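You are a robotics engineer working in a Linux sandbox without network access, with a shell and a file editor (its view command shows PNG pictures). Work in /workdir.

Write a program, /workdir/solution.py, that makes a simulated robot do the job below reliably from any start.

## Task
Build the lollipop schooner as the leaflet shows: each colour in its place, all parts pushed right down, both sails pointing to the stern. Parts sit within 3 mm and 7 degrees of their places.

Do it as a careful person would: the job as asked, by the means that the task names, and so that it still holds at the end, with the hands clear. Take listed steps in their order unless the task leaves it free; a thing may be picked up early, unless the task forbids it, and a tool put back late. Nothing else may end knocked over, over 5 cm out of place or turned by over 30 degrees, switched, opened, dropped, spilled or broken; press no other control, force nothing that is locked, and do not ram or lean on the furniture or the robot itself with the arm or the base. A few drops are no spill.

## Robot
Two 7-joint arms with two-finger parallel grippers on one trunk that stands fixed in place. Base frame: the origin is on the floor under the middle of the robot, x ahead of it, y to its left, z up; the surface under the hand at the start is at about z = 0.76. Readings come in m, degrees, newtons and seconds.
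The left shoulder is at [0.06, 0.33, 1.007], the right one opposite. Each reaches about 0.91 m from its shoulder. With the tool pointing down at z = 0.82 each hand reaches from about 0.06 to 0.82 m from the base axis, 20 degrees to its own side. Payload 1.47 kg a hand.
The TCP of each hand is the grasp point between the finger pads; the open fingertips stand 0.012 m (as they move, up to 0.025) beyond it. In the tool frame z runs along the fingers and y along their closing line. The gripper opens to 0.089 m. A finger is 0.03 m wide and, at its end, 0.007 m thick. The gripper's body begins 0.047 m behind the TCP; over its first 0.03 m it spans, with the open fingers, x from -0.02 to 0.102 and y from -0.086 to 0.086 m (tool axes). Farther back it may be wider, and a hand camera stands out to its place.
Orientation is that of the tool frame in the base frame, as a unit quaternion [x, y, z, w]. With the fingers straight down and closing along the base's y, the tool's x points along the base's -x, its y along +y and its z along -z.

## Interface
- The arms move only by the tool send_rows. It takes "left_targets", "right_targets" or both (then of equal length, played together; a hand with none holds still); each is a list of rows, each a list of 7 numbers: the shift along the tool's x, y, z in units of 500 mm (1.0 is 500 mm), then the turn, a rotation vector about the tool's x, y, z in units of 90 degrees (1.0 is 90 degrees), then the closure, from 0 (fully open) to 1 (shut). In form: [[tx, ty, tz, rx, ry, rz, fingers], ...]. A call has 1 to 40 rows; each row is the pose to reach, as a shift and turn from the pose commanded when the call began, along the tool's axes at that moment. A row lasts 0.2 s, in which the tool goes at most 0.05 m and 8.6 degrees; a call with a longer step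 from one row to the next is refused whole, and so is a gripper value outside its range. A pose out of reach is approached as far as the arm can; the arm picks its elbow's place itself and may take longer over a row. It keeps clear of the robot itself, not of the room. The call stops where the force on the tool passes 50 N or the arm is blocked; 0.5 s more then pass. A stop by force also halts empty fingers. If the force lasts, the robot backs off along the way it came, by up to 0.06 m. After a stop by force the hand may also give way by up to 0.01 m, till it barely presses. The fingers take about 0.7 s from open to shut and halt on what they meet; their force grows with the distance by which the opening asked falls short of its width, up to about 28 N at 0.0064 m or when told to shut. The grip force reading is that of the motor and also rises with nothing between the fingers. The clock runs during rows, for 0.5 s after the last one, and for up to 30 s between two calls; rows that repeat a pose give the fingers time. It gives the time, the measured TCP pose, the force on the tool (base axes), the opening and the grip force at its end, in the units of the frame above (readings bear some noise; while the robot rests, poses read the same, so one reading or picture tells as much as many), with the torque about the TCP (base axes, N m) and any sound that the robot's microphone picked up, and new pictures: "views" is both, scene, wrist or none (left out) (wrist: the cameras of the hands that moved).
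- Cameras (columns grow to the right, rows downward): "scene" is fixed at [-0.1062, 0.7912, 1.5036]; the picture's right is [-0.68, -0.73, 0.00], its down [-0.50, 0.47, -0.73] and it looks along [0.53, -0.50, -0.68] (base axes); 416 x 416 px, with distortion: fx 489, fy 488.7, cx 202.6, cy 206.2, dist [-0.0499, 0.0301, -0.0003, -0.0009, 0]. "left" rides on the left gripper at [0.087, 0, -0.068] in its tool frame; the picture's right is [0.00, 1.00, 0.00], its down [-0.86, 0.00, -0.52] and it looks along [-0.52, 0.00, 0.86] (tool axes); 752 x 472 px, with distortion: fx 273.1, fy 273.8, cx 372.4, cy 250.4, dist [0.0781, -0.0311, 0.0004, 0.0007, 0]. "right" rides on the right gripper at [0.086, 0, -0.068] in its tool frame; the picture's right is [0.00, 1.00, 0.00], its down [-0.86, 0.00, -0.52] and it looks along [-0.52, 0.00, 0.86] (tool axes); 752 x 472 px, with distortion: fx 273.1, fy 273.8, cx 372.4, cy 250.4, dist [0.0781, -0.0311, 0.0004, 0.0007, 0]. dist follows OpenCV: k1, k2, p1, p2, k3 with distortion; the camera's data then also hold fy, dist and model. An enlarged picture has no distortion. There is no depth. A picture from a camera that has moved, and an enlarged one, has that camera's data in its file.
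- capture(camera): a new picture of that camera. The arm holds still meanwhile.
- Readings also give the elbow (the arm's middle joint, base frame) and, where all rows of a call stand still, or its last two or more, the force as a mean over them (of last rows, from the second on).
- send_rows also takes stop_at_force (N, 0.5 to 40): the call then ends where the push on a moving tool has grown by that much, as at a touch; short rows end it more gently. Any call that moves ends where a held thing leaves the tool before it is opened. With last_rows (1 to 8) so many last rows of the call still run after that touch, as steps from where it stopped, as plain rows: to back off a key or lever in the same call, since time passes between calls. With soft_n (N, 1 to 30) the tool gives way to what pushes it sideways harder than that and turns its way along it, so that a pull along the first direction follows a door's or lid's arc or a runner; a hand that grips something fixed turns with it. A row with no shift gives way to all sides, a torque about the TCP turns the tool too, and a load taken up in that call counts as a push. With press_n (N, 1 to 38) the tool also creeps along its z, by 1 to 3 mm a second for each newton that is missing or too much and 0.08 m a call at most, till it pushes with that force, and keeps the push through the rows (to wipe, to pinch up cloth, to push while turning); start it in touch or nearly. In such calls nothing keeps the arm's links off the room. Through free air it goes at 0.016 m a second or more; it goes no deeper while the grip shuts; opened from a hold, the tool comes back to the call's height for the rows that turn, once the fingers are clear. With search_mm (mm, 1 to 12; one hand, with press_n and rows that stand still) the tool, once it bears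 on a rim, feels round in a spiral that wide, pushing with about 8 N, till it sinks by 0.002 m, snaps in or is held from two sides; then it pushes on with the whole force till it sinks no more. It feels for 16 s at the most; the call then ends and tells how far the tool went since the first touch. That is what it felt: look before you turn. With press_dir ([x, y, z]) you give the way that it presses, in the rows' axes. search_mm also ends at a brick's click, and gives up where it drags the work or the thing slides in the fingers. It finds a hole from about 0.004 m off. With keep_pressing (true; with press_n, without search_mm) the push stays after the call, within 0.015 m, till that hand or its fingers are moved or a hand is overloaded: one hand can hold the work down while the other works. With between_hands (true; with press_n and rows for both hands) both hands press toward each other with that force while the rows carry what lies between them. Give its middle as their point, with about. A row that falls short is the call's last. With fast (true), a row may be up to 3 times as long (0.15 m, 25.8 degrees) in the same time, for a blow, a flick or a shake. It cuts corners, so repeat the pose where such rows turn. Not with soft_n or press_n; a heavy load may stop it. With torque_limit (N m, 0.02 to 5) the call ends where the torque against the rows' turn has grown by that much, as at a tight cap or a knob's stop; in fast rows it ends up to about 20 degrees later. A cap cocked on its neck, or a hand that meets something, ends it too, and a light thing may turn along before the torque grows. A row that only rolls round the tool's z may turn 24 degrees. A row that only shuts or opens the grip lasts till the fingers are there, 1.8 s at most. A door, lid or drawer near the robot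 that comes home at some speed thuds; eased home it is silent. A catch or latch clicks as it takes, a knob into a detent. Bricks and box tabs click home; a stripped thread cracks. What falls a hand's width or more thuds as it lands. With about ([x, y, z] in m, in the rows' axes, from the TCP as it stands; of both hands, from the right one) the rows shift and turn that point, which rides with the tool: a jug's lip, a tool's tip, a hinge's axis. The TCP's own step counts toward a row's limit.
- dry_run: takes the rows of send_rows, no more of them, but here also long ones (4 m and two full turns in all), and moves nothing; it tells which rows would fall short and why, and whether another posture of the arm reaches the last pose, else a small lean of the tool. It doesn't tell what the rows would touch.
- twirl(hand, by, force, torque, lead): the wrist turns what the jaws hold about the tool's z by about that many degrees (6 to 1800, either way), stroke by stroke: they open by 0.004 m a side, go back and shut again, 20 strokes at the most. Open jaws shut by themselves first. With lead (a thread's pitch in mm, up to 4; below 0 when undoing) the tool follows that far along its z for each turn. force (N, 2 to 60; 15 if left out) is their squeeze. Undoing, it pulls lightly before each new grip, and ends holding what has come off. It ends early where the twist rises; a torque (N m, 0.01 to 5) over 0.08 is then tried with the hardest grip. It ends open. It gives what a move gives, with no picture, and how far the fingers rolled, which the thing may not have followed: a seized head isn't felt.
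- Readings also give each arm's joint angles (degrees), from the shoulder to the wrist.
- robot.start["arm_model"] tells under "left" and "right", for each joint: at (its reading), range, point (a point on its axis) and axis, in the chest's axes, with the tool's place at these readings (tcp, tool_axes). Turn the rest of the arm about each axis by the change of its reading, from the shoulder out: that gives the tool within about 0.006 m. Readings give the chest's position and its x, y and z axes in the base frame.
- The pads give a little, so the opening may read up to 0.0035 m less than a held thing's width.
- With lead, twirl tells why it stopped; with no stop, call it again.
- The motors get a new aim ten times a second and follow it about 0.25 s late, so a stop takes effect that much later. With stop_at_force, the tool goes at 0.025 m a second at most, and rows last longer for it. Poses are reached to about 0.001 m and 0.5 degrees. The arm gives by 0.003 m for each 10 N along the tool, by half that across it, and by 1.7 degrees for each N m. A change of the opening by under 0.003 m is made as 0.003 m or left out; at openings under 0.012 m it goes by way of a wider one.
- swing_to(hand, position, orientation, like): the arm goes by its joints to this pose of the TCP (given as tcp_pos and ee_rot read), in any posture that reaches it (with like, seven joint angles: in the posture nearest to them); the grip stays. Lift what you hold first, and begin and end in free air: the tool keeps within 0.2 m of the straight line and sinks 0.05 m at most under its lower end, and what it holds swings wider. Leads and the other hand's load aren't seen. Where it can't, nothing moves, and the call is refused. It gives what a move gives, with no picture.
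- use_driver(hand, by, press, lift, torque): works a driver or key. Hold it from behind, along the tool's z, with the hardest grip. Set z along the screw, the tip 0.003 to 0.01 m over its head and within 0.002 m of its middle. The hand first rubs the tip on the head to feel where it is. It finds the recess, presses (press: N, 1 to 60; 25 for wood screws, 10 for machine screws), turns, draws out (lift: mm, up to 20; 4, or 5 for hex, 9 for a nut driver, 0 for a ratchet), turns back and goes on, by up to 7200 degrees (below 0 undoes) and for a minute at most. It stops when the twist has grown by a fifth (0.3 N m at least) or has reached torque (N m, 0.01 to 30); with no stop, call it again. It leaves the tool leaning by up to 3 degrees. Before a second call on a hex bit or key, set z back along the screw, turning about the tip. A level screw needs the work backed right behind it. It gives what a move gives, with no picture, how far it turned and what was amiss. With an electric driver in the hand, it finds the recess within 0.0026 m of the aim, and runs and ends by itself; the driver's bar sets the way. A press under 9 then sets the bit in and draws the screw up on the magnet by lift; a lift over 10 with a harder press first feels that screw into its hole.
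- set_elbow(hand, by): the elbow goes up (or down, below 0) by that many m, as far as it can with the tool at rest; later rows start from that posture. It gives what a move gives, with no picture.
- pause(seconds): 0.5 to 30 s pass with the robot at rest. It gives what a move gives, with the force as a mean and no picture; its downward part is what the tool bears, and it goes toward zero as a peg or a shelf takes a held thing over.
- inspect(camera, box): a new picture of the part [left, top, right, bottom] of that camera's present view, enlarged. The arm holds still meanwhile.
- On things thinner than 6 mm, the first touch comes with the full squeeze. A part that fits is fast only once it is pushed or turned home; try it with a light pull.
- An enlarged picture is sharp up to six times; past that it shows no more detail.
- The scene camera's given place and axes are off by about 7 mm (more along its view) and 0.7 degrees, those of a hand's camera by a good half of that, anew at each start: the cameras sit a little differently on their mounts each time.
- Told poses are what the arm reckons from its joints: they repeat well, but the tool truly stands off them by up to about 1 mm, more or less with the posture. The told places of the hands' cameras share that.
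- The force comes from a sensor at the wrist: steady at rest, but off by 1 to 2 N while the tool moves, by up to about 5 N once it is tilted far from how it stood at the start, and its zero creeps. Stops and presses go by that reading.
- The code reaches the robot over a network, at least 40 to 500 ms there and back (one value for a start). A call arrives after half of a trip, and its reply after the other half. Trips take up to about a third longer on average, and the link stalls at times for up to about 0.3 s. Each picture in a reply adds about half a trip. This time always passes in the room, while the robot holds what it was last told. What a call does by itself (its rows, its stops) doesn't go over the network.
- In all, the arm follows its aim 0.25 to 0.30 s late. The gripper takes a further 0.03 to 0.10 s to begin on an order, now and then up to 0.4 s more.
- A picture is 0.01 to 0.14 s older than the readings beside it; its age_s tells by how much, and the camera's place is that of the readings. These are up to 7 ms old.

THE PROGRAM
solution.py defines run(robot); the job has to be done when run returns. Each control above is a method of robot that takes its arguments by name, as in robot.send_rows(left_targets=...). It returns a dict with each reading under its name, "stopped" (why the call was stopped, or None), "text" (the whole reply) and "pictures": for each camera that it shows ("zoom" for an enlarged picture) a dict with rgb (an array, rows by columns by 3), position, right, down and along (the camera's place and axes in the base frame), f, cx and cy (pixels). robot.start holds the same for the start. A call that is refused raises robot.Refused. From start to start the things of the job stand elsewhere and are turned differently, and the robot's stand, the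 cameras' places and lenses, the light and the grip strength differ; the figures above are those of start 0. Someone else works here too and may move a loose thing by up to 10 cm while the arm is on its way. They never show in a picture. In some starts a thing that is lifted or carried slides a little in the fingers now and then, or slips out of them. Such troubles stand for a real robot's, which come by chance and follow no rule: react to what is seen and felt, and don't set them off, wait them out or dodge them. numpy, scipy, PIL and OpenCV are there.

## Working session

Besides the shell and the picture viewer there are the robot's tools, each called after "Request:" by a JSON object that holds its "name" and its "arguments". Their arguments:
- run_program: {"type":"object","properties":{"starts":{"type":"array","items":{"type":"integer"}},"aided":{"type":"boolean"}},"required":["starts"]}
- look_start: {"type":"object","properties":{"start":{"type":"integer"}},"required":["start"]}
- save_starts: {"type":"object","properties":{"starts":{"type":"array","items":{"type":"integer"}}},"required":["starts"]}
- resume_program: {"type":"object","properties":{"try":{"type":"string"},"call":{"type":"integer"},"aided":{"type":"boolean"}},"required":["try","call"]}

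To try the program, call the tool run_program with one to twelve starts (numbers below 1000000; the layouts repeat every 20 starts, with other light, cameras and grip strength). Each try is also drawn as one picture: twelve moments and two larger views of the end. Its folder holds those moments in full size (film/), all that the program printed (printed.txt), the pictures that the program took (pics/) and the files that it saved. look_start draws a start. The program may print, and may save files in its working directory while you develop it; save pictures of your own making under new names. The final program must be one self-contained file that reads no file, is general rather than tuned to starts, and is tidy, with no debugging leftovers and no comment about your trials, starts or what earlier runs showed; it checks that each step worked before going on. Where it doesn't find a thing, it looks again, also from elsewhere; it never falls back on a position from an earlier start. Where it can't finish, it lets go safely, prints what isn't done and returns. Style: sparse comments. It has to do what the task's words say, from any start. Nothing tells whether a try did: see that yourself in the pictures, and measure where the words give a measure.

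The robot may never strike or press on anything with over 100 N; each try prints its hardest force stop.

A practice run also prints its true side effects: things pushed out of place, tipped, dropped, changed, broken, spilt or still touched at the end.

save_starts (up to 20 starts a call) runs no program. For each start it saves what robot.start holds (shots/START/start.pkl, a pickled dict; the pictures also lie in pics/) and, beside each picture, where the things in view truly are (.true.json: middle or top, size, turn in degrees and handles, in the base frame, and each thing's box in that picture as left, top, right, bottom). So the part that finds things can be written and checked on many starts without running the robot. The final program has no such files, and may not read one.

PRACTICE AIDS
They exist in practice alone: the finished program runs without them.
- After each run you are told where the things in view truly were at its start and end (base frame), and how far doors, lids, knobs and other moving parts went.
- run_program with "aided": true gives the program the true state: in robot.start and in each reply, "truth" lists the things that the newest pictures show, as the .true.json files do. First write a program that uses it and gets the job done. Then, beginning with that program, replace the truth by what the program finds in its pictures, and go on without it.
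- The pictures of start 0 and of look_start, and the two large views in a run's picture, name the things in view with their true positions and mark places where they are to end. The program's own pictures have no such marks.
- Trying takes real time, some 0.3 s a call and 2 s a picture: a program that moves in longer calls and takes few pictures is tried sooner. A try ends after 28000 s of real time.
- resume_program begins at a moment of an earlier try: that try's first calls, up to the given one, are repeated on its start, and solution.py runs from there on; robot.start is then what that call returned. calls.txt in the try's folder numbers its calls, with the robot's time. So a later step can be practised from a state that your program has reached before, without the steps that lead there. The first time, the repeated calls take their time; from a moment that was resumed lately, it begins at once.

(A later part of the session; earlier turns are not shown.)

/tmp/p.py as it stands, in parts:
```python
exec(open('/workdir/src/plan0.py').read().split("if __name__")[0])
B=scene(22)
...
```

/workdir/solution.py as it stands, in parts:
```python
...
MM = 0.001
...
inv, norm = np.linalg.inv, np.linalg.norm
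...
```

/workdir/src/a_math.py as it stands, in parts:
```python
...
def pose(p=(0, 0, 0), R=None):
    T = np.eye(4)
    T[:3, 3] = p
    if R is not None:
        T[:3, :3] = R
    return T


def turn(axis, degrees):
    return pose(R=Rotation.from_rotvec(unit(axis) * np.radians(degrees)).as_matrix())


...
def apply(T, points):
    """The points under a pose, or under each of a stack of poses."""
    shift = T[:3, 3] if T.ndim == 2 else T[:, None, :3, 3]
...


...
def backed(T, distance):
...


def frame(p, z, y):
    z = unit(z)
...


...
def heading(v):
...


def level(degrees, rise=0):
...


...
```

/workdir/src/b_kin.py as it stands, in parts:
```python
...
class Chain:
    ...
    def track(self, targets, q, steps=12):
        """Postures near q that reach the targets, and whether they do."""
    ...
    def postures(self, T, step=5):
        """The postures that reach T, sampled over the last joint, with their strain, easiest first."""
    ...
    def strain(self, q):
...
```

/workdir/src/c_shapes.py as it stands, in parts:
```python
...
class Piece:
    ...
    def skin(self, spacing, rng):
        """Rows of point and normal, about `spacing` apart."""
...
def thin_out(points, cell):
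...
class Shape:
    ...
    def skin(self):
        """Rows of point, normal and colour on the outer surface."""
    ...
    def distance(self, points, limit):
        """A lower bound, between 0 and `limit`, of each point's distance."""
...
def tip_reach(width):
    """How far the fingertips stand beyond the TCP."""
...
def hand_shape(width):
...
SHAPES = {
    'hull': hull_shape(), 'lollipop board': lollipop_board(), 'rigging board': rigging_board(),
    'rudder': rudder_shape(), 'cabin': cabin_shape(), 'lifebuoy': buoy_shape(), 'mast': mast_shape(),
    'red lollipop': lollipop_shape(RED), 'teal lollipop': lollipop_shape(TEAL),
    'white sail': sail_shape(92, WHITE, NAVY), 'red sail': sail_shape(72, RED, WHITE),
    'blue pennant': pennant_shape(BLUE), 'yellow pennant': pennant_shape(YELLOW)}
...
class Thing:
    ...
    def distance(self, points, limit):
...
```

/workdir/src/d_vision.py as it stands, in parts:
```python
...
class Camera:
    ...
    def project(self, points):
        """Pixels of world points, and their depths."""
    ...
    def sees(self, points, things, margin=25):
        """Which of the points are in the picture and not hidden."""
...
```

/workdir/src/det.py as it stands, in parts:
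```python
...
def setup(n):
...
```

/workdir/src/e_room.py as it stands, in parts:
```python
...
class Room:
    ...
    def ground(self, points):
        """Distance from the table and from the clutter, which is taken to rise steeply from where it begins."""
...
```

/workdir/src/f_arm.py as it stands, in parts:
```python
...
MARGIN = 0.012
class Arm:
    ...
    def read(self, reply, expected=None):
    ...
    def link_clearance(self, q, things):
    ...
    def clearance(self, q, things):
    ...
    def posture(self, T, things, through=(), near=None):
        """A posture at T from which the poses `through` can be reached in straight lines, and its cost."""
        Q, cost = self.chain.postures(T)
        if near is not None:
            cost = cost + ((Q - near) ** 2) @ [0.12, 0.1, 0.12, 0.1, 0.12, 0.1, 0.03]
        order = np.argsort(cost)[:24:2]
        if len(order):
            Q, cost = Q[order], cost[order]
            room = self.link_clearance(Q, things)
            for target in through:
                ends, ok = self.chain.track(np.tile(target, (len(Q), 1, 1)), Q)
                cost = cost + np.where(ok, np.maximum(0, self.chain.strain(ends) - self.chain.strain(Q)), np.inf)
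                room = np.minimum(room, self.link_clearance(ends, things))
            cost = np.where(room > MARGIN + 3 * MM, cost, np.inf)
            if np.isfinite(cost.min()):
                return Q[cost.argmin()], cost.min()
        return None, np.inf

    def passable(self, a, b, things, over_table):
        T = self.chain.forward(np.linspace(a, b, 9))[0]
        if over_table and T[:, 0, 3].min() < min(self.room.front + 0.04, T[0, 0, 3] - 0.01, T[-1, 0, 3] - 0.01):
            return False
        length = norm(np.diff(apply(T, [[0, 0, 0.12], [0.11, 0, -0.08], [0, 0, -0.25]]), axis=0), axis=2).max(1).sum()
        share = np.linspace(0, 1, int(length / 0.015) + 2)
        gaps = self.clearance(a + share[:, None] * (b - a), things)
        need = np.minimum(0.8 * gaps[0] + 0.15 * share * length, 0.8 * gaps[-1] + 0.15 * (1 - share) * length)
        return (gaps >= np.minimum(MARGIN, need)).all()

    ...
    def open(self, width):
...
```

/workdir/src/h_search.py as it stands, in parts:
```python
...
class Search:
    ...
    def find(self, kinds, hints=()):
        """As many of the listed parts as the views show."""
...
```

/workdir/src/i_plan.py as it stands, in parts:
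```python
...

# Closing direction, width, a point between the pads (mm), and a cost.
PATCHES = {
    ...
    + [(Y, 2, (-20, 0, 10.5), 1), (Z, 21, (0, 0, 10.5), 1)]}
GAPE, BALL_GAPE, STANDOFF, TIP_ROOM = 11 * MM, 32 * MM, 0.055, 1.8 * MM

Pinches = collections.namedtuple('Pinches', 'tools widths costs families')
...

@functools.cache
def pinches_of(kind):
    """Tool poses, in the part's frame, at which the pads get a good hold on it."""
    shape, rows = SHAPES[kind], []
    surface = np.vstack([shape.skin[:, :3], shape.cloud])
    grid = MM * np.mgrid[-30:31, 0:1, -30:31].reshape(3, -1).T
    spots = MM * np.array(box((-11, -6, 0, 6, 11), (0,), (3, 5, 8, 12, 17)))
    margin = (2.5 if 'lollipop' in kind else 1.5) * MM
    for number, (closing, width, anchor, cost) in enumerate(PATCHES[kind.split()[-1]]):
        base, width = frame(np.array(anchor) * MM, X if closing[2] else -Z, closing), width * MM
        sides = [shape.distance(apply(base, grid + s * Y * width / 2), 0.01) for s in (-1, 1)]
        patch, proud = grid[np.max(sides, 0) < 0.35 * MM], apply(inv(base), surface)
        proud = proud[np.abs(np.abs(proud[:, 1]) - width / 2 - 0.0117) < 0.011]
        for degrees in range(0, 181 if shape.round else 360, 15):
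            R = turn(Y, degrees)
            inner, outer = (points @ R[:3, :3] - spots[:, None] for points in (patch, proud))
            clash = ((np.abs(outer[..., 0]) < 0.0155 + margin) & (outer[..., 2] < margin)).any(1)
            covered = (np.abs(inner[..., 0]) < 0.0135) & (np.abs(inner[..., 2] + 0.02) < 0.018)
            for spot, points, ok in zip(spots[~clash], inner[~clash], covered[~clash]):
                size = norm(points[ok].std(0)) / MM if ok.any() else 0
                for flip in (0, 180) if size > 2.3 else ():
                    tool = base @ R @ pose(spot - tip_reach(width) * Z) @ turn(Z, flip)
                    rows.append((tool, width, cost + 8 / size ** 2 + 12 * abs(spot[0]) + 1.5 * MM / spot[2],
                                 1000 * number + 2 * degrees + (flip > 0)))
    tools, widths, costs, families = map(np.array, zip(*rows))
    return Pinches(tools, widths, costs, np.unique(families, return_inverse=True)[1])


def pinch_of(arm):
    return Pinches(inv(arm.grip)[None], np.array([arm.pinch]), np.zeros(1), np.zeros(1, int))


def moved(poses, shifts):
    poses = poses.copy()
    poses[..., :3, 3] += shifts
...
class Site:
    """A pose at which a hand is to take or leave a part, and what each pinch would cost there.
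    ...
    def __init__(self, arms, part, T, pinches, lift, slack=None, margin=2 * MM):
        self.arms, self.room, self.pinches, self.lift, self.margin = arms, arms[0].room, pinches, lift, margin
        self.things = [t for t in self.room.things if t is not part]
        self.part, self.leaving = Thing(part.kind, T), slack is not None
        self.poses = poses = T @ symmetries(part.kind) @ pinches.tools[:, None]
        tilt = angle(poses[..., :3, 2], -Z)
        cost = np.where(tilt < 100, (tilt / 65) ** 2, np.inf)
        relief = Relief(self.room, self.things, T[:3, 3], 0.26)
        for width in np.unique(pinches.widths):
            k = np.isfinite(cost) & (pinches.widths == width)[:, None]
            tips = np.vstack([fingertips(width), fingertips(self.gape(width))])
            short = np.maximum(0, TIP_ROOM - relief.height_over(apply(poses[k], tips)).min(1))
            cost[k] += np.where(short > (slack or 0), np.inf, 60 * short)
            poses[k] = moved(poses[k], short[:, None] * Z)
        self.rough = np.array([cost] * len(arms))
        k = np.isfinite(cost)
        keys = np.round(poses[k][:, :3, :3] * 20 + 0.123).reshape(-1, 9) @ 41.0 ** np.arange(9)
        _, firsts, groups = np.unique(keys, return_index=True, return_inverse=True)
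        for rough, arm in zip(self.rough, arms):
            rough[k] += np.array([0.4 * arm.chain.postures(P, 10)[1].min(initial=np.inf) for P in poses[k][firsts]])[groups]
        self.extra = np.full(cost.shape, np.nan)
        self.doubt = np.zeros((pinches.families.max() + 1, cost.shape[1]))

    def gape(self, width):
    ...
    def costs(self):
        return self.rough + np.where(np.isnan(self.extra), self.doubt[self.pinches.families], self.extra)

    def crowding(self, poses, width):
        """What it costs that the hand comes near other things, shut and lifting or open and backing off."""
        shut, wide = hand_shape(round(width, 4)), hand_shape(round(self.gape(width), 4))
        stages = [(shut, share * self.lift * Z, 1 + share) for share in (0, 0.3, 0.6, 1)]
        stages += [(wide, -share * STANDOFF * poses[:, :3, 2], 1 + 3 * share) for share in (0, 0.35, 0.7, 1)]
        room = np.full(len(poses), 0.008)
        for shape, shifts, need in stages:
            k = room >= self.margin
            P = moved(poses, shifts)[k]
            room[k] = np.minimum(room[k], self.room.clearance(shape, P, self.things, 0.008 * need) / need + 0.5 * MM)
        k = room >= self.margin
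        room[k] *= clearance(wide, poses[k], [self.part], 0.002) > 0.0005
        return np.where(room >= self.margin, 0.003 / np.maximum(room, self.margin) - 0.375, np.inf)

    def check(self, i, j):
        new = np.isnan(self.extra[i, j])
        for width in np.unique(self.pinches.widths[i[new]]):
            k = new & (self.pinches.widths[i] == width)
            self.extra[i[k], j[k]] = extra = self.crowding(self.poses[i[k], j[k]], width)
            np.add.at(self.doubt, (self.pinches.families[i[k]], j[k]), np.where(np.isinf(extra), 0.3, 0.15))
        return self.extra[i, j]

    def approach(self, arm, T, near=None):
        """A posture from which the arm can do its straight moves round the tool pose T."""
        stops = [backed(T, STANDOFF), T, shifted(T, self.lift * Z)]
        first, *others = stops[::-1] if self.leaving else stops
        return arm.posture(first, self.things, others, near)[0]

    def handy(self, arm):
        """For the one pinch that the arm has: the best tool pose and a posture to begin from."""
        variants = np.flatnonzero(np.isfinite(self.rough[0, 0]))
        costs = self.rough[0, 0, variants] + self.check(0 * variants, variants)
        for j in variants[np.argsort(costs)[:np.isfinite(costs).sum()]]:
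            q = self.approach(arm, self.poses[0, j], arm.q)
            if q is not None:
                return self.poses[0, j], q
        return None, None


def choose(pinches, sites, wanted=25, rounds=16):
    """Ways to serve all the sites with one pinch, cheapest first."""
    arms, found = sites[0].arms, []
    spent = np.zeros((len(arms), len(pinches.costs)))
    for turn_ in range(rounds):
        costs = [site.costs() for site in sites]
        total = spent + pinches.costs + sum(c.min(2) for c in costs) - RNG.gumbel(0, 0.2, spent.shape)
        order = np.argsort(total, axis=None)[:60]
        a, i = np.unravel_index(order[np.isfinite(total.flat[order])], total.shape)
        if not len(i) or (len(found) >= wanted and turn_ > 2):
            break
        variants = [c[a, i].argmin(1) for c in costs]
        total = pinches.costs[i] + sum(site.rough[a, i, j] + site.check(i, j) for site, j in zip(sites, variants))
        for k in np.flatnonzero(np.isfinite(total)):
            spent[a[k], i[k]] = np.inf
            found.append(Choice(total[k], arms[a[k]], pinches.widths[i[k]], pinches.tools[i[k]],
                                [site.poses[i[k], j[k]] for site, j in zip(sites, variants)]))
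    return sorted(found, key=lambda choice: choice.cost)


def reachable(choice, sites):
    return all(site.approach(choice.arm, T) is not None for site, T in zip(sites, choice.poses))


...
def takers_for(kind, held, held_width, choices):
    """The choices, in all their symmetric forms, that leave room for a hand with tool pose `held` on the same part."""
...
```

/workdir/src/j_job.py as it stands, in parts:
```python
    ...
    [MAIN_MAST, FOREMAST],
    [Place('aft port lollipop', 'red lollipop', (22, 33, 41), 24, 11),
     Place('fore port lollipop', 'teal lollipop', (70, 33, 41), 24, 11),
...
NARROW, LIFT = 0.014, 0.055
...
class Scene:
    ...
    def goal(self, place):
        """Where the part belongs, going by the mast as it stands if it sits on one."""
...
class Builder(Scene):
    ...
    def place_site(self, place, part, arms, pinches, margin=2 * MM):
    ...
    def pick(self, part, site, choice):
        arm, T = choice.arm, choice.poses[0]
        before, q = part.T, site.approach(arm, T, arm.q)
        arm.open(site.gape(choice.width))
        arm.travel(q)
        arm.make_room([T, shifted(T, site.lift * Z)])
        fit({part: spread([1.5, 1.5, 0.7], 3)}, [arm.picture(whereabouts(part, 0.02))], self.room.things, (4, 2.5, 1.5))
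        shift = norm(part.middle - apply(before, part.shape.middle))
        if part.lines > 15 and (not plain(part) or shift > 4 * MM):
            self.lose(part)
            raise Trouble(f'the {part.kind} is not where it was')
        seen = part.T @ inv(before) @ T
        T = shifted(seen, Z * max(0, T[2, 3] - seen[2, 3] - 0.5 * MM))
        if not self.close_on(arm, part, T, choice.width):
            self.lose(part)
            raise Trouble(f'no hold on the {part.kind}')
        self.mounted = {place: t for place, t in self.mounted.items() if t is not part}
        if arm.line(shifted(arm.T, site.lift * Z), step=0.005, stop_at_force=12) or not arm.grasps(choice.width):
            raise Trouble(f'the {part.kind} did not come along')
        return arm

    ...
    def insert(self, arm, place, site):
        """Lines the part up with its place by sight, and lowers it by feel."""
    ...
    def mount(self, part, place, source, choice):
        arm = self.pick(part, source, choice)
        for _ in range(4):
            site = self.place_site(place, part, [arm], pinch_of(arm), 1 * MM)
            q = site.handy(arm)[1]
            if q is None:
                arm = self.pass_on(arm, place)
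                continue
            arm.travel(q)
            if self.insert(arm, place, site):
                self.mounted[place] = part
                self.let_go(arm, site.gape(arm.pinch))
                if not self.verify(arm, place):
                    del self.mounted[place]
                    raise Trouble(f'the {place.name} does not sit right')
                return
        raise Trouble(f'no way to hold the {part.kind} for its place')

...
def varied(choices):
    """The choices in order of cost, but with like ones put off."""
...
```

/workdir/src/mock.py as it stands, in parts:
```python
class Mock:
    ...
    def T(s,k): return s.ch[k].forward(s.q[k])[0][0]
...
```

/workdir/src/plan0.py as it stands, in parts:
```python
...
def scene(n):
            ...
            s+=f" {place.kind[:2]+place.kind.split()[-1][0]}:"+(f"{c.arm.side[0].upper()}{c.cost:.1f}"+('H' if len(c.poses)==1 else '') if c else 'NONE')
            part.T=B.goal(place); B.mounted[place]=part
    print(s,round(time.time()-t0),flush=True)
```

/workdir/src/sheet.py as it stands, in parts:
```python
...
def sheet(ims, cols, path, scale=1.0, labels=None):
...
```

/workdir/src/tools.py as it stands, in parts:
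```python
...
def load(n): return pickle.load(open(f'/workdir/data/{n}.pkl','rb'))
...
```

```bash
cd /workdir; export OMP_NUM_THREADS=1 OPENBLAS_NUM_THREADS=1; sed -i '1s/.*/exec(open("\/workdir\/src\/plan0.py").read().split("\\nif __name__")[0])/' /tmp/p.py; python3 /tmp/p.py
```

```text
rudder z 0.7756 [array([52, 42]), array([1152,  274])] [0 0] [(np.int64(0), np.int64(0)), (np.int64(0), np.int64(0))] 0 []
     {}
     {}
cabin z 0.7666 [array([1092,  932]), array([1084,  392])] [984 300] [(np.int64(158), np.int64(9)), (np.int64(102), np.int64(75))] 104 [[False, True], [False, True], [False, True]]
lifebuoy z 0.7688 [array([ 0, 16]), array([7416, 5976])] [ 0 16] [(np.int64(0), np.int64(16)), (np.int64(0), np.int64(16))] 0 []
     {'shut ground': 16, 'shut lollipop board': 16, 'shut teal lollipop': 24, 'shut red lollipop': 8, 'up ground': 8, 'up lollipop board': 16, 'up teal lollipop': 16, 'up red lollipop': 16, 'wide ground': 16, 'wide lollipop board': 16, 'wide teal lollipop': 24, 'wide red lollipop': 8, 'back ground': 16, 'back lollipop board': 16, 'back teal lollipop': 24, 'back red lollipop': 16}
     {'shut ground': 12, 'shut hull': 16, 'shut cabin': 16, 'up hull': 16, 'wide ground': 12, 'wide hull': 16, 'back ground': 12, 'back hull': 16, 'up ground': 8, 'wide cabin': 8}
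main mast z 0.7968 [array([1332,  552]), array([1312, 1112])] [1312  536] [(np.int64(38), np.int64(142)), (np.int64(41), np.int64(139))] 38 [[True, True], [True, True], [True, True]]
foremast z 0.7968 [array([1330,    0]), array([1312, 1312])] [1312    0] [(np.int64(43), np.int64(137)), (np.int64(43), np.int64(137))] 43 [[True, True], [True, True], [True, True]]
aft port lollipop z 0.7827 [array([396, 706]), array([30, 26])] [26 20] [(np.int64(0), np.int64(44)), (np.int64(3), np.int64(65))] 0 []
     {'shut lollipop board': 40, 'wide lollipop board': 40, 'shut ground': 4, 'shut teal lollipop': 2, 'up lollipop board': 2, 'wide ground': 4, 'wide teal lollipop': 2, 'back ground': 2, 'back hull': 1, 'back lollipop board': 2}
     {'shut hull': 33, 'shut lollipop board': 7, 'shut teal lollipop': 7, 'shut mast': 24, 'up mast': 20, 'wide hull': 33, 'wide lollipop board': 7, 'wide teal lollipop': 7, 'wide mast': 42, 'back hull': 25, 'back lollipop board': 9, 'back teal lollipop': 7, 'shut cabin': 12, 'shut lifebuoy': 12, 'up cabin': 12, 'up lifebuoy': 12, 'wide cabin': 14, 'wide lifebuoy': 12, 'back rudder': 11, 'back cabin': 12, 'shut rigging board': 8, 'shut rudder': 6, 'shut red sail': 6, 'up red sail': 6, 'wide rigging board': 8, 'wide rudder': 6, 'wide red sail': 6, 'back rigging board': 8, 'back lifebuoy': 9, 'back red sail': 6, 'shut ground': 13, 'up ground': 13, 'up hull': 13, 'wide ground': 13, 'back ground': 13, 'back mast': 3, 'shut yellow pennant': 2, 'wide yellow pennant': 2, 'back yellow pennant': 2}
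fore port lollipop z 0.7824 [array([646, 420]), array([68, 58])] [24 18] [(np.int64(15), np.int64(39)), (np.int64(3), np.int64(205))] 0 []
     {'shut lollipop board': 12, 'wide lollipop board': 37, 'shut teal lollipop': 5, 'wide teal lollipop': 5}
     {'shut hull': 37, 'shut lollipop board': 14, 'wide hull': 40, 'wide lollipop board': 14, 'wide mast': 25, 'back hull': 25, 'back lollipop board': 14, 'back red lollipop': 11, 'back ground': 21, 'shut ground': 19, 'shut red lollipop': 12, 'up ground': 19, 'up red lollipop': 12, 'wide ground': 19, 'wide cabin': 14, 'wide red lollipop': 10, 'shut cabin': 10, 'shut lifebuoy': 10, 'shut mast': 22, 'up cabin': 10, 'up lifebuoy': 10, 'up mast': 22, 'wide lifebuoy': 10, 'back cabin': 10, 'back lifebuoy': 10, 'shut rigging board': 4, 'shut rudder': 6, 'shut red sail': 2, 'up rudder': 4, 'up red sail': 2, 'wide rigging board': 4, 'wide rudder': 6, 'wide red sail': 2, 'back rigging board': 6, 'back rudder': 6, 'back mast': 10, 'back red sail': 4, 'shut white sail': 2, 'up hull': 14, 'up white sail': 2, 'wide white sail': 2, 'back white sail': 2, 'shut yellow pennant': 2, 'wide yellow pennant': 2, 'back yellow pennant': 2}
aft starboard lollipop z 0.7823 [array([325, 878]), array([30, 30])] [14 22] [(np.int64(0), np.int64(54)), (np.int64(4), np.int64(56))] 0 []
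     {'wide lollipop board': 40, 'shut lollipop board': 37, 'shut red lollipop': 2, 'wide red lollipop': 4, 'shut ground': 2, 'wide ground': 2, 'back ground': 2, 'back lollipop board': 2}
     {'shut hull': 22, 'shut teal lollipop': 27, 'shut mast': 30, 'up teal lollipop': 13, 'up mast': 27, 'wide hull': 22, 'wide teal lollipop': 27, 'wide mast': 48, 'back hull': 15, 'back lollipop board': 13, 'back mast': 22, 'shut lollipop board': 10, 'wide lollipop board': 10, 'back teal lollipop': 19, 'up red lollipop': 6, 'wide red lollipop': 17, 'shut ground': 9, 'up ground': 9, 'up hull': 7, 'wide ground': 9, 'back ground': 14, 'shut rudder': 2, 'shut cabin': 4, 'shut lifebuoy': 4, 'up cabin': 2, 'up lifebuoy': 2, 'wide rudder': 2, 'wide cabin': 4, 'wide lifebuoy': 4, 'back rudder': 2, 'back cabin': 2, 'back lifebuoy': 4, 'shut red lollipop': 15, 'back red lollipop': 3}
fore starboard lollipop z 0.8094 [array([104, 148]), array([42, 36])] [14 14] [(np.int64(29), np.int64(2)), (np.int64(12), np.int64(92))] 12 [[True, True], [True, True], [False, True]]
```

```bash
cd /workdir; export OMP_NUM_THREADS=1 OPENBLAS_NUM_THREADS=1; python3 - <<'E'
s=open('src/i_plan.py').read()
a=s.index("# Closing direction"); b=s.index("GAPE, BALL_GAPE")
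s=s[:a]+'''# Closing direction; width, middle and reach of the faces gripped, and spacing of the pinches (mm); a cost.
PATCHES = {
    'rudder': [(Y, 14, (-6, 0, 8), 19, 3, 0), (Y, 6, (-29, 0, -24), 14, 3, 0.6),
               (X, 38, (-6, 0, 8), 8, 2, 0.3), (X, 24, (-29, 0, -30), 8, 2, 0)],
    'cabin': [(Y, 42, (0, 0, 24), 27, 4, 0), (X, 54, (0, 0, 24), 21, 4, 0.3)],
    'lifebuoy': [(level(a), 40, (0, 0, 6), 5, 3, 0) for a in range(0, 90, 15)] + [(Z, 12, (15, 0, 6), 6, 4, 1.5)],
    'mast': [(Y, 10, (0, 0, 97), 52, 6, 0), (Y, 16, (0, 0, 22), 22, 5, 0)],
    'lollipop': [(Y, 4, (0, 0, -39), 25, 2, 0)],
    'sail': [(Y, 3.4, (-40, 0, 42), 42, 6, 0), (Y, 18, (0, 0, 25), 25, 5, 0.3), (Z, 50, (0, 0, 25), 9, 3, 1.5)],
    'pennant': [(level(a), 14, (0, 0, 10), 10, 3, abs(a - 90) / 100) for a in (60, 90, 120)]
    + [(Y, 2, (-23, 0, 10), 16, 3, 0.8), (Z, 21, (0, 0, 10.5), 7, 3, 1)]}
'''+s[b:]
a=s.index("@functools.cache\ndef pinches_of"); b=s.index("def pinch_of")
s=s[:a]+'''@functools.cache
def pinches_of(kind):
    """Tool poses, in the part's frame, at which the pads get a good hold on it."""
    def plane(half, spacing):
        count = int(half / spacing)
        return spacing * MM * np.mgrid[-count:count + 1, 0:1, -count:count + 1].reshape(3, -1).T

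    shape, rows = SHAPES[kind], []
    surface = np.vstack([shape.skin[:, :3], shape.cloud])
    margin = (2.5 if 'lollipop' in kind else 1.5) * MM
    for number, (closing, width, middle, reach, spacing, cost) in enumerate(PATCHES[kind.split()[-1]]):
        base, width = frame(np.array(middle) * MM, X if closing[2] else -Z, closing), width * MM
        patch, spots = plane(reach, max(1, spacing - 3)), plane(1.2 * reach + 15, spacing) + MM * Z
        patch = patch[np.max([shape.distance(apply(base, patch + s * Y * width / 2), 0.01) for s in (-1, 1)], 0) < 0.35 * MM]
        proud = apply(inv(base), surface)
        proud = proud[np.abs(np.abs(proud[:, 1]) - width / 2 - 0.0117) < 0.011] * [1, 0, 1]
        proud = proud[thin_out(proud, 1.5 * MM)]
        for degrees in range(0, 181 if shape.round else 360, 15):
            R = turn(Y, degrees)
            inner, outer = (points @ R[:3, :3] - spots[:, None] for points in (patch, proud))
            clash = ((np.abs(outer[..., 0]) < 0.0155 + margin) & (outer[..., 2] < margin)).any(1)
            covered = (np.abs(inner[..., 0]) < 0.0138) & (np.abs(inner[..., 2] + 0.0195) < 0.018) & ~clash[:, None]
            for k in np.flatnonzero(covered.any(1)):
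                points = inner[k, covered[k]]
                size, (x, _, z), contact = norm(points.std(0)) / MM, points.mean(0), apply(base, patch[covered[k]].mean(0))
                if size > 2.2 and z > -0.022 and (abs(x) < 0.005 or (abs(x) < 0.011 and z > -0.009)):
                    price = cost + 7 / size ** 2 + 15 * abs(x) - 1.5 * MM / z + 8 * norm(contact[:2])
                    rows += [(base @ R @ pose(spots[k] - tip_reach(width) * Z) @ turn(Z, flip), width, price,
                              (number, degrees, flip, contact[2] // 0.025)) for flip in (0, 180)]
    tools, widths, costs, families = map(np.array, zip(*rows))
    return Pinches(tools, widths, costs, np.unique(families, axis=0, return_inverse=True)[1].ravel())


'''+s[b:]
s=s.replace('''        stages = [(shut, share * self.lift * Z, 1 + share) for share in (0, 0.3, 0.6, 1)]
        stages += [(wide, -share * STANDOFF * poses[:, :3, 2], 1 + 3 * share) for share in (0, 0.35, 0.7, 1)]
''','''        stages = [(wide, -share * STANDOFF * poses[:, :3, 2], 1 + 3 * share) for share in (0, 0.35, 0.7, 1)]
        stages += [(shut, share * self.lift * Z, 1 + share) for share in (0, 0.3, 0.6, 1)]
''')
s=s.replace("wanted=25, rounds=16","wanted=25, rounds=30").replace("[:60]\n        a, i","[:40 + 6 * turn_]\n        a, i")
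open('src/i_plan.py','w').write(s)
s=open('src/j_job.py').read()
s=s.replace(", 24, 11)",", 24, 13)")
open('src/j_job.py','w').write(s)
E
cat > /tmp/p2.py <<'E'
exec(open("/workdir/src/plan0.py").read().split("\nif __name__")[0])
for k in list(SHAPES)[3:]:
    t0=time.time(); p=pinches_of(k); print(k,len(p.costs),p.families.max(),p.costs.min().round(2),np.unique(p.widths*1e3,return_counts=True),round(time.time()-t0,2))
B=scene(22); part=B.room.find('cabin')[0]; p=pinches_of('cabin'); S=Site(B.arms,part,part.T,p,LIFT); c=choose(p,[S])[0]; T=c.poses[0]; a=c.arm
print(a.side,T); Q,co=a.chain.postures(backed(T,STANDOFF)); print(co[:24:2],a.link_clearance(Q[:24:2],S.things)*1e3)
E
python3 /tmp/p2.py; python3 /tmp/p.py | cut -c1-400
```

```text
rudder 11658 203 0.17 (array([ 6., 14., 24., 38.]), array([3212, 5106, 1520, 1820])) 1.21
cabin 4838 99 0.13 (array([42., 54.]), array([2758, 2080])) 0.43
lifebuoy 9810 335 0.89 (array([12., 40.]), array([1338, 8472])) 0.8
mast 1704 139 0.13 (array([10., 16.]), array([850, 854])) 0.14
red lollipop 3034 45 0.13 (array([4.]), array([3034])) 0.35
teal lollipop 3034 45 0.13 (array([4.]), array([3034])) 0.37
white sail 6440 291 0.31 (array([ 3.4, 18. , 50. ]), array([3668, 1750, 1022])) 0.55
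red sail 5484 285 0.3 (array([ 3.4, 18. , 50. ]), array([2700, 1750, 1034])) 0.49
blue pennant 6284 209 0.27 (array([ 2., 14., 21.]), array([1152, 3206, 1926])) 0.62
yellow pennant 6284 209 0.27 (array([ 2., 14., 21.]), array([1152, 3206, 1926])) 0.6
left [[ 0.15 -0.95  0.28  0.37]
 [-0.97 -0.09  0.23  0.03]
 [-0.19 -0.3  -0.93  0.8 ]
 [ 0.    0.    0.    1.  ]]
[0.07 0.22 0.32 0.42 0.57 0.59 0.63 0.71 0.8  0.93 1.02 1.08] [ 3.23 -1.24 -0.73 30.   -0.65 17.08  9.28 17.13 26.12 30.   30.   30.  ]
rudder z 0.7756 [array([498, 456]), array([3214,  466])] [4 0] [(np.int64(2), np.int64(2)), (np.int64(4), np.int64(0))] 2 [[False, False], [False, False]]
cabin z 0.7666 [array([2116, 1970]), array([2386, 1194])] [2068  888] [(np.int64(134), np.int64(2)), (np.int64(81), np.int64(52))] 86 [[False, False], [True, False], [False, True]]
lifebuoy z 0.7688 [array([32, 48]), array([9810, 7938])] [32 48] [(np.int64(0), np.int64(64)), (np.int64(0), np.int64(82))] 0 []
     {'shut ground': 40, 'up ground': 20, 'wide ground': 40, 'back ground': 40, 'shut lollipop board': 20, 'shut teal lollipop': 16, 'shut red lollipop': 8, 'up lollipop board': 16, 'up teal lollipop': 16, 'up red lollipop': 4, 'wide lollipop board': 20, 'wide teal lollipop': 16, 'wide red lollipop': 8, 'back lollipop board': 16, 'back teal lollipop': 16, 'back red lollipop': 8}
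     {'shut ground': 21, 'shut rigging board': 18, 'shut rudder': 10, 'shut white sail': 15, 'shut red sail': 18, 'up rigging board': 10, 'up rudder': 10, 'up white sail': 15, 'up red sail': 18, 'wide ground': 21, 'wide rigging board': 18, 'wide rudder': 10, 'wide white sail': 15, 'wide red sail': 18, 'back ground': 21, 'back rigging board': 13, 'back white sail': 15, 'back red sail': 18, 'shut hu
main mast z 0.7968 [array([898,   0]), array([840, 774])] [840   0] [(np.int64(33), np.int64(105)), (np.int64(36), np.int64(102))] 33 [[True, False], [True, False], [True, False]]
foremast z 0.7968 [array([878,   0]), array([840, 840])] [840   0] [(np.int64(42), np.int64(96)), (np.int64(42), np.int64(96))] 42 [[True, True], [True, True], [True, True]]
aft port lollipop z 0.7827 [array([1026, 1428]), array([168, 160])] [134 122] [(np.int64(0), np.int64(209)), (np.int64(4), np.int64(264))] 0 []
     {'shut ground': 4, 'wide ground': 4, 'wide lollipop board': 40, 'back ground': 3, 'shut lollipop board': 38}
     {'shut hull': 18, 'shut mast': 20, 'wide hull': 18, 'wide mast': 42, 'wide lifebuoy': 11, 'shut ground': 7, 'wide ground': 7, 'back ground': 7, 'up mast': 14, 'back mast': 5, 'shut cabin': 8, 'shut lifebuoy': 8, 'wide cabin': 10, 'back lifebuoy': 5, 'back cabin': 4, 'shut rudder': 2, 'shut white sail': 2, 'shut red sail': 2, 'up hull': 4, 'up rudder': 2, 'up cabin': 2, 'wide rudder': 2, 'wide
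fore port lollipop z 0.7824 [array([1034,  930]), array([280, 252])] [86 68] [(np.int64(58), np.int64(104)), (np.int64(24), np.int64(721))] 16 [[True, False], [True, False], [True, False]]
aft starboard lollipop z 0.7823 [array([ 564, 1498]), array([148, 126])] [46 76] [(np.int64(0), np.int64(210)), (np.int64(27), np.int64(229))] 0 []
     {'shut ground': 8, 'shut lollipop board': 40, 'wide ground': 8, 'wide lollipop board': 40, 'back ground': 6, 'back lollipop board': 8, 'wide red lollipop': 1}
     {'shut hull': 23, 'shut mast': 24, 'wide hull': 23, 'wide mast': 32, 'up mast': 19, 'wide lifebuoy': 5, 'shut teal lollipop': 12, 'wide teal lollipop': 13, 'back mast': 14, 'shut red lollipop': 6, 'wide red lollipop': 6, 'back red lollipop': 2, 'back teal lollipop': 4, 'shut cabin': 4, 'shut lifebuoy': 4, 'wide cabin': 4, 'back lifebuoy': 2}
fore starboard lollipop z 0.8094 [array([188, 254]), array([222, 140])] [70 62] [(np.int64(50), np.int64(74)), (np.int64(35), np.int64(242))] 28 [[True, True], [True, True], [True, False]]
```

```bash
cd /workdir; export OMP_NUM_THREADS=1 OPENBLAS_NUM_THREADS=1; python3 - <<'E'
s=open('src/i_plan.py').read()
s=s.replace("short > (slack or 0)","short > (slack or 1.5 * MM)")
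a=s.index("        self.rough = np.array([cost] * len(arms))"); b=s.index("        self.extra =")
s=s[:a]+'''        k = np.isfinite(cost)
        keys = np.round(poses[k][:, :3, :3] * 20 + 0.123).reshape(-1, 9) @ 41.0 ** np.arange(9)
        self.rough, self.attitude = cost, np.full(cost.shape, -1)
        _, firsts, self.attitude[k] = np.unique(keys, return_index=True, return_inverse=True)
        self.strain = np.array([[0.4 * arm.chain.postures(P, 10)[1].min(initial=np.inf) for P in poses[k][firsts]] + [np.inf]
                                for arm in arms])
        self.tried = np.zeros(self.strain.shape, bool)
'''+s[b:]
s=s.replace("return self.rough + np.where(np.isnan(self.extra)","return self.rough + self.strain[:, self.attitude] + np.where(np.isnan(self.extra)")
a=s.index("    def check(self, i, j):"); b=s.index("    def approach(")
s=s[:a]+'''    def check(self, a, i, j):
        """The true costs of arms a with pinches i in their symmetric forms j."""
        new, attitudes = np.isnan(self.extra[i, j]), self.attitude[i, j]
        for width in np.unique(self.pinches.widths[i[new]]):
            k = new & (self.pinches.widths[i] == width)
            self.extra[i[k], j[k]] = extra = self.crowding(self.poses[i[k], j[k]], width)
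            np.add.at(self.doubt, (self.pinches.families[i[k]], j[k]), np.where(np.isinf(extra), 0.1, 0.15))
        for k in np.flatnonzero(np.isfinite(self.extra[i, j])):
            key = a[k], attitudes[k]
            if not self.tried[key]:
                self.tried[key] = True
                self.strain[key] = 0.4 * self.approach(self.arms[a[k]], self.poses[i[k], j[k]])[1]
        return self.rough[i, j] + self.strain[a, attitudes] + self.extra[i, j]

'''+s[b:]
s=s.replace("return arm.posture(first, self.things, others, near)[0]","return arm.posture(first, self.things, others, near)")
s=s.replace('''"""A posture from which the arm can do its straight moves round the tool pose T."""''','''"""A posture from which the arm can do its straight moves round the tool pose T, and its cost."""''')
s=s.replace('''        variants = np.flatnonzero(np.isfinite(self.rough[0, 0]))
        costs = self.rough[0, 0, variants] + self.check(0 * variants, variants)
        for j in variants[np.argsort(costs)[:np.isfinite(costs).sum()]]:
            q = self.approach(arm, self.poses[0, j], arm.q)
            if q is not None:
                return self.poses[0, j], q
        return None, None
''','''        j = np.flatnonzero(np.isfinite(self.costs()[0, 0]))
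        costs = self.check(0 * j, 0 * j, j)
        options = [(cost, *self.approach(arm, self.poses[0, k], arm.q)) for cost, k in zip(costs, j) if np.isfinite(cost)]
        return min(options, key=lambda o: o[0] + 0.3 * o[2], default=(0, None))[1]
''').replace("the best tool pose and a posture to begin from","the best posture to begin from")
s=s.replace("sum(site.rough[a, i, j] + site.check(i, j) for","sum(site.check(a, i, j) for")
s=s.replace("site.approach(choice.arm, T) is not None","site.approach(choice.arm, T)[0] is not None")
open('src/i_plan.py','w').write(s)
s=open('src/j_job.py').read()
s=s.replace("q = site.handy(arm)[1]","q = site.handy(arm)").replace("site.approach(arm, T, arm.q)\n","site.approach(arm, T, arm.q)[0]\n")
open('src/j_job.py','w').write(s)
s=open('src/f_arm.py').read()
a=s.index("        order = np.argsort(cost)[:24:2]"); b=s.index("    def passable")
s=s[:a]+'''        order = np.argsort(cost)[:60]
        if len(order):
            order = order[self.link_clearance(Q[order], things) > MARGIN + 3 * MM][:24:2]
        if len(order):
            Q, cost = Q[order], cost[order]
            for target in through:
                ends, ok = self.chain.track(np.tile(target, (len(Q), 1, 1)), Q)
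                ok &= self.link_clearance(ends, things) > MARGIN / 2
                cost = cost + np.where(ok, np.maximum(0, self.chain.strain(ends) - self.chain.strain(Q)), np.inf)
            if np.isfinite(cost.min()):
                return Q[cost.argmin()], cost.min()
        return None, np.inf

'''+s[b:]
open('src/f_arm.py','w').write(s)
E
cat > pp.sh <<'E'
export OMP_NUM_THREADS=1 OPENBLAS_NUM_THREADS=1
timeout 570 python3 src/plan0.py $1 > /tmp/d1.txt 2>&1 & timeout 570 python3 src/plan0.py $2 > /tmp/d2.txt 2>&1; wait; cat /tmp/d1.txt /tmp/d2.txt
E
bash pp.sh "20 21 22 23 24" "30 31 32 33 34"
```

```text
20 rur:R4.5 cac:R0.2 lil:R3.0 mam:L0.1 mam:L0.3 rel:R1.2H tel:NONE tel:R4.3 rel:NONE whs:L0.7 res:L1.2 blp:L1.6 yep:L1.9 28
21 rur:R2.3H cac:L0.3 lil:L2.7 mam:L0.1 mam:L0.1 rel:R4.9 tel:NONE tel:NONE rel:NONE whs:L0.6 res:L0.6 blp:L2.8 yep:L1.9 20
22 rur:R2.1H cac:R1.2 lil:L3.7 mam:L0.1 mam:L0.2 rel:R3.7 tel:R4.4 tel:R1.5H rel:NONE whs:L0.8 res:L0.7 blp:NONE yep:L1.9 30
23 rur:NONE cac:R0.5 lil:L3.5 mam:L0.6 mam:L0.3 rel:NONE tel:R4.4 tel:R4.3 rel:R1.9H whs:L1.0 res:L1.2 blp:L2.0 yep:NONE 24
24 rur:NONE cac:L1.0 lil:L3.7 mam:L0.3 mam:L0.2 rel:R5.8 tel:R5.7 tel:R3.5 rel:R3.8 whs:L1.1 res:L0.9 blp:L2.0 yep:L1.6 23
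30 rur:NONE cac:R0.9 lil:L4.2 mam:L0.1 mam:L0.2 rel:R1.6H tel:R1.4H tel:L1.5H rel:NONE whs:L0.7 res:L0.9 blp:L1.9 yep:L1.6 37
31 rur:R2.1H cac:R0.6 lil:R4.5 mam:L0.3 mam:L0.2 rel:R3.7 tel:R4.0 tel:NONE rel:NONE whs:L0.9 res:L0.8 blp:L1.9 yep:L1.7 23
32 rur:L1.9H cac:R0.4 lil:L3.2 mam:L0.3 mam:L0.2 rel:R4.9 tel:R4.0 tel:R5.7 rel:R3.8 whs:L1.0 res:L0.7 blp:L2.3 yep:L1.9 22
33 rur:R2.4H cac:L1.3 lil:L4.5 mam:L0.1 mam:L0.2 rel:L1.2H tel:R4.2 tel:R4.3 rel:R4.2 whs:L0.7 res:L0.7 blp:L2.0 yep:L3.0 23
34 rur:R4.0 cac:R0.3 lil:R3.0 mam:L0.1 mam:L0.1 rel:R4.2 tel:R5.2 tel:NONE rel:R1.3H whs:L0.5 res:L1.0 blp:L1.5 yep:L2.2 17
```

```bash
cd /workdir; export OMP_NUM_THREADS=1 OPENBLAS_NUM_THREADS=1; python3 - <<'E'
s=open('src/plan0.py').read()
s=s.replace("            part.T=B.goal(place)","""            if not c:
                p=pinches_of(part.kind); tg=B.place_site(place,part,B.arms,p); G=choose(p,[source],300); K=choose(p,[tg],200)
                cnt=lambda C:[sum(c.arm is a for c in C) for a in B.arms]
                pr=[takers_for(part.kind,inv(part.T)@g.poses[0],g.width,[c for c in K if c.arm is not g.arm]) for g in varied(G)[:30]]
                s+=f"[g{cnt(G)} t{cnt(K)} pairs{sum(len(x)>0 for x in pr)} at{(B.goal(place)[:2,3]*100).astype(int)} yaw{heading(B.hull.T[:,0]):.0f}]"
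            part.T=B.goal(place)""")
open('src/plan0.py','w').write(s)
E
bash pp.sh "20 21 22 23 24" "30 31 34 35 36" | sed 's/ [a-z]*:[LR][0-9.]*H\?//g'
```

```text
20 tel:NONE[g[0, 0] t[4, 0] pairs0 at[49 28] yaw10] rel:NONE[g[0, 0] t[14, 31] pairs0 at[50 22] yaw10] 26
21 tel:NONE[g[0, 0] t[28, 29] pairs0 at[40 24] yaw62] tel:NONE[g[0, 0] t[15, 31] pairs0 at[44 17] yaw62] rel:NONE[g[8, 8] t[4, 4] pairs0 at[46 21] yaw62] 21
22 rel:NONE[g[0, 0] t[31, 34] pairs0 at[45 21] yaw-102] blp:NONE[g[0, 0] t[191, 32] pairs0 at[50 27] yaw-102] 28
23 rur:NONE[g[161, 167] t[166, 34] pairs0 at[52 33] yaw-95] rel:NONE[g[76, 138] t[0, 0] pairs0 at[54 20] yaw-95] yep:NONE[g[0, 0] t[139, 85] pairs0 at[50 12] yaw-95] 24
24 rur:NONE[g[0, 0] t[193, 9] pairs0 at[47 39] yaw-92] 19
30 rur:NONE[g[80, 192] t[190, 11] pairs0 at[49 37] yaw-92] rel:NONE[g[0, 0] t[30, 34] pairs0 at[45 19] yaw-92] 40
31 tel:NONE[g[0, 0] t[31, 31] pairs0 at[48 14] yaw-136] rel:NONE[g[0, 0] t[29, 34] pairs0 at[45 10] yaw-136] 22
34 tel:NONE[g[0, 0] t[5, 4] pairs0 at[45 25] yaw102] 16
35 rur:NONE[g[0, 0] t[153, 74] pairs0 at[48 27] yaw-95] 13
36 rel:NONE[g[0, 0] t[3, 31] pairs0 at[38  5] yaw-99] tel:NONE[g[0, 0] t[31, 31] pairs0 at[31  6] yaw-99] rel:NONE[g[0, 0] t[31, 34] pairs0 at[30  1] yaw-99] yep:NONE[g[0, 0] t[125, 99] pairs0 at[33 -2] yaw-99] 20
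```

```bash
cd /workdir; export OMP_NUM_THREADS=1 OPENBLAS_NUM_THREADS=1; cat > src/blocked.py <<'E'
exec(open("/workdir/src/plan0.py").read().split("\nif __name__")[0])
ims=[];lab=[]
for n in map(int,sys.argv[2:]):
    B=scene(n); V=setup(n)[0]
    for kind in dict.fromkeys(p.kind for p in PLACES):
        for part in B.room.find(kind):
            p=pinches_of(kind); S=Site(B.arms,part,part.T,p,LIFT); G=choose(p,[S],10)
            if len(G)<3:
                i,j=np.nonzero(np.isinf(S.extra)); cnt=collections.Counter()
                for a,b in RNG.permutation(list(zip(i,j)))[:30]:
                    h=hand_shape(round(S.gape(p.widths[a]),4)); Q=S.poses[a,b]
                    if B.room.ground(apply(Q,h.corners)).min()<0.0015: cnt['ground']+=1
                    for t in S.things+[S.part]:
                        if clearance(h,Q[None],[t])[0]<0.0015: cnt[t.kind]+=1
                print(n,kind,len(G),(inv(B.boards[part.T[1,3]>B.hull.T[1,3]].T)@part.T)[:3,3]*1e3,np.isfinite(S.rough).sum(),len(i),dict(cnt))
                W=sorted([v for v in V if v.name[:3] in('lol','rig')],key=lambda v:-v.sees(apply(part.T,part.shape.corners[::9])+0.015*Z,B.boards).mean()+norm(v.eye-part.middle))[:2]
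                for v in W:
                    z=3*norm(v.eye-part.middle)/0.33; r=cv2.resize(v.rgb.clip(0,255).astype('uint8'),None,fx=z,fy=z); ims.append(cv2.getRectSubPix(r,(260,260),tuple(map(float,v.project(part.middle)[0]*z)))); lab.append(f'{n} {kind}')
        if kind=='mast' or 'sail' in kind or kind in('rudder','cabin','lifebuoy'):
            for t in B.room.find(kind): B.room.things.remove(t)
pickle.dump((ims,lab),open(sys.argv[1],'wb'))
E
python3 src/blocked.py /tmp/b1.pkl 20 21 22 23 24 25 26 27 28 29 > /tmp/d1.txt & python3 src/blocked.py /tmp/b2.pkl 30 31 32 33 34 35 36 37 38 39 > /tmp/d2.txt; wait; cat /tmp/d1.txt /tmp/d2.txt; python3 - <<'E'
import pickle,sys; sys.path.insert(0,'src'); from sheet import *
a,b=[pickle.load(open(f'/tmp/b{k}.pkl','rb')) for k in (1,2)]
sheet((a[0]+b[0])[::2],7,'v/a.jpg',0.85,(a[1]+b[1])[::2])
E
```

```text
Traceback (most recent call last):
  File "/workdir/src/blocked.py", line 15, in <module>
    print(n,kind,len(G),(inv(B.boards[part.T[1,3]>B.hull.T[1,3]].T)@part.T)[:3,3]*1e3,np.isfinite(S.rough).sum(),len(i),dict(cnt))
                             ~~~~~~~~^^^^^^^^^^^^^^^^^^^^^^^^^^^
TypeError: list indices must be integers or slices, not numpy.bool
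Traceback (most recent call last):
  File "/workdir/src/blocked.py", line 15, in <module>
    print(n,kind,len(G),(inv(B.boards[part.T[1,3]>B.hull.T[1,3]].T)@part.T)[:3,3]*1e3,np.isfinite(S.rough).sum(),len(i),dict(cnt))
                             ~~~~~~~~^^^^^^^^^^^^^^^^^^^^^^^^^^^
TypeError: list indices must be integers or slices, not numpy.bool
Traceback (most recent call last):
  File "<stdin>", line 2, in <module>
FileNotFoundError: [Errno 2] No such file or directory: '/tmp/b1.pkl'
```

```bash
cd /workdir; export OMP_NUM_THREADS=1 OPENBLAS_NUM_THREADS=1; sed -i 's/B.boards\[part.T\[1,3\]>B.hull.T\[1,3\]\]/B.boards[int(part.T[1,3]>B.hull.T[1,3])]/' src/blocked.py; cat > bb.sh <<'F'
export OMP_NUM_THREADS=1 OPENBLAS_NUM_THREADS=1
python3 src/blocked.py /tmp/b1.pkl 20 21 22 23 24 25 26 27 28 29 > /tmp/d1.txt & python3 src/blocked.py /tmp/b2.pkl 30 31 32 33 34 35 36 37 38 39 > /tmp/d2.txt; wait; cat /tmp/d1.txt /tmp/d2.txt; python3 - <<'E'
import pickle,sys; sys.path.insert(0,'src'); from sheet import *
a,b=[pickle.load(open(f'/tmp/b{k}.pkl','rb')) for k in (1,2)]
sheet((a[0]+b[0])[::2],7,'v/a.jpg',0.85,(a[1]+b[1])[::2])
E
F
bash bb.sh
```

```text
20 red lollipop 0 [ 74.32 -29.54  66.85] 264 38 {'ground': 21, 'lollipop board': 30, 'teal lollipop': 47}
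20 teal lollipop 0 [ 39.35 -24.49  14.6 ] 278 278 {'ground': 1, 'lollipop board': 30, 'teal lollipop': 30, 'red lollipop': 7}
21 red lollipop 0 [ 32.11 -46.15  14.27] 224 224 {'lollipop board': 29, 'teal lollipop': 30, 'ground': 1}
21 teal lollipop 0 [ 114.86 -127.01   15.35] 34 34 {'ground': 23, 'lollipop board': 30, 'red lollipop': 24, 'teal lollipop': 9}
21 teal lollipop 0 [39.83 49.4  14.48] 1016 440 {'lollipop board': 30, 'red lollipop': 11, 'ground': 9, 'teal lollipop': 7}
22 red lollipop 0 [103.73 131.87  13.65] 4162 3617 {'lollipop board': 30, 'ground': 14, 'teal lollipop': 8, 'hull': 1, 'red lollipop': 7}
22 blue pennant 0 [-41.94  36.55  -0.02] 228 214 {'rigging board': 30, 'ground': 8, 'hull': 7, 'yellow pennant': 8}
23 yellow pennant 0 [ 16.58 143.63  -2.83] 0 0 {}
24 rudder 0 [   2.28 -123.74    7.55] 334 334 {'ground': 12, 'lollipop board': 29, 'lifebuoy': 16, 'red lollipop': 1}
25 blue pennant 0 [-130.66  -71.43   -2.16] 56 56 {'rigging board': 30, 'ground': 17, 'yellow pennant': 7}
26 red lollipop 0 [ 72.71 -27.56  67.32] 246 38 {'ground': 24, 'lollipop board': 30, 'teal lollipop': 21}
27 red lollipop 0 [ -1.72 -75.71  14.46] 156 156 {'lollipop board': 30}
28 red lollipop 0 [116.47 164.22   4.77] 104 34 {'lollipop board': 30, 'ground': 3}
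29 red lollipop 0 [ 75.36 -28.94  67.82] 216 60 {'ground': 30, 'lollipop board': 30, 'teal lollipop': 27}
29 red lollipop 0 [149.87 112.12   4.05] 160 160 {'ground': 30}
29 teal lollipop 0 [72.81 28.82 67.4 ] 242 34 {'ground': 26, 'lollipop board': 30}
30 red lollipop 0 [171.84  63.04   4.82] 156 152 {'ground': 30, 'hull': 3, 'lollipop board': 4}
30 teal lollipop 0 [-10.27 -94.2   13.51] 8596 3719 {'ground': 9, 'lollipop board': 25, 'red lollipop': 28}
31 red lollipop 0 [105.53 118.26  13.63] 692 692 {'ground': 29, 'lollipop board': 30, 'red lollipop': 17, 'teal lollipop': 3, 'hull': 1}
31 teal lollipop 0 [72.48 29.15 66.89] 162 44 {'ground': 30, 'lollipop board': 30, 'red lollipop': 30}
32 teal lollipop 0 [32.92  1.68 13.93] 186 186 {'lollipop board': 30, 'teal lollipop': 30, 'red lollipop': 5, 'ground': 1}
34 teal lollipop 0 [72.92 28.49 67.66] 202 88 {'ground': 30, 'lollipop board': 30}
35 rudder 0 [  32.15 -101.49    7.53] 338 338 {'ground': 11, 'lollipop board': 30, 'teal lollipop': 4, 'red lollipop': 1}
36 red lollipop 0 [74.68 90.35 67.77] 282 172 {'ground': 30, 'lollipop board': 30, 'teal lollipop': 16, 'red lollipop': 10}
36 red lollipop 0 [ 74.6  -29.37  67.06] 228 86 {'ground': 30, 'lollipop board': 30}
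36 teal lollipop 0 [72.35 29.09 67.38] 218 96 {'ground': 30, 'lollipop board': 30}
36 yellow pennant 0 [-128.3  -95.2   -1. ] 0 0 {}
37 red lollipop 0 [ 74.63 -29.07  67.56] 214 44 {'ground': 30, 'lollipop board': 30, 'teal lollipop': 16}
37 red lollipop 0 [ 63.33 126.17  13.83] 2172 2088 {'ground': 5, 'lollipop board': 22, 'teal lollipop': 27}
39 red lollipop 0 [77.6  88.14 66.9 ] 198 80 {'ground': 30, 'lollipop board': 30}
```

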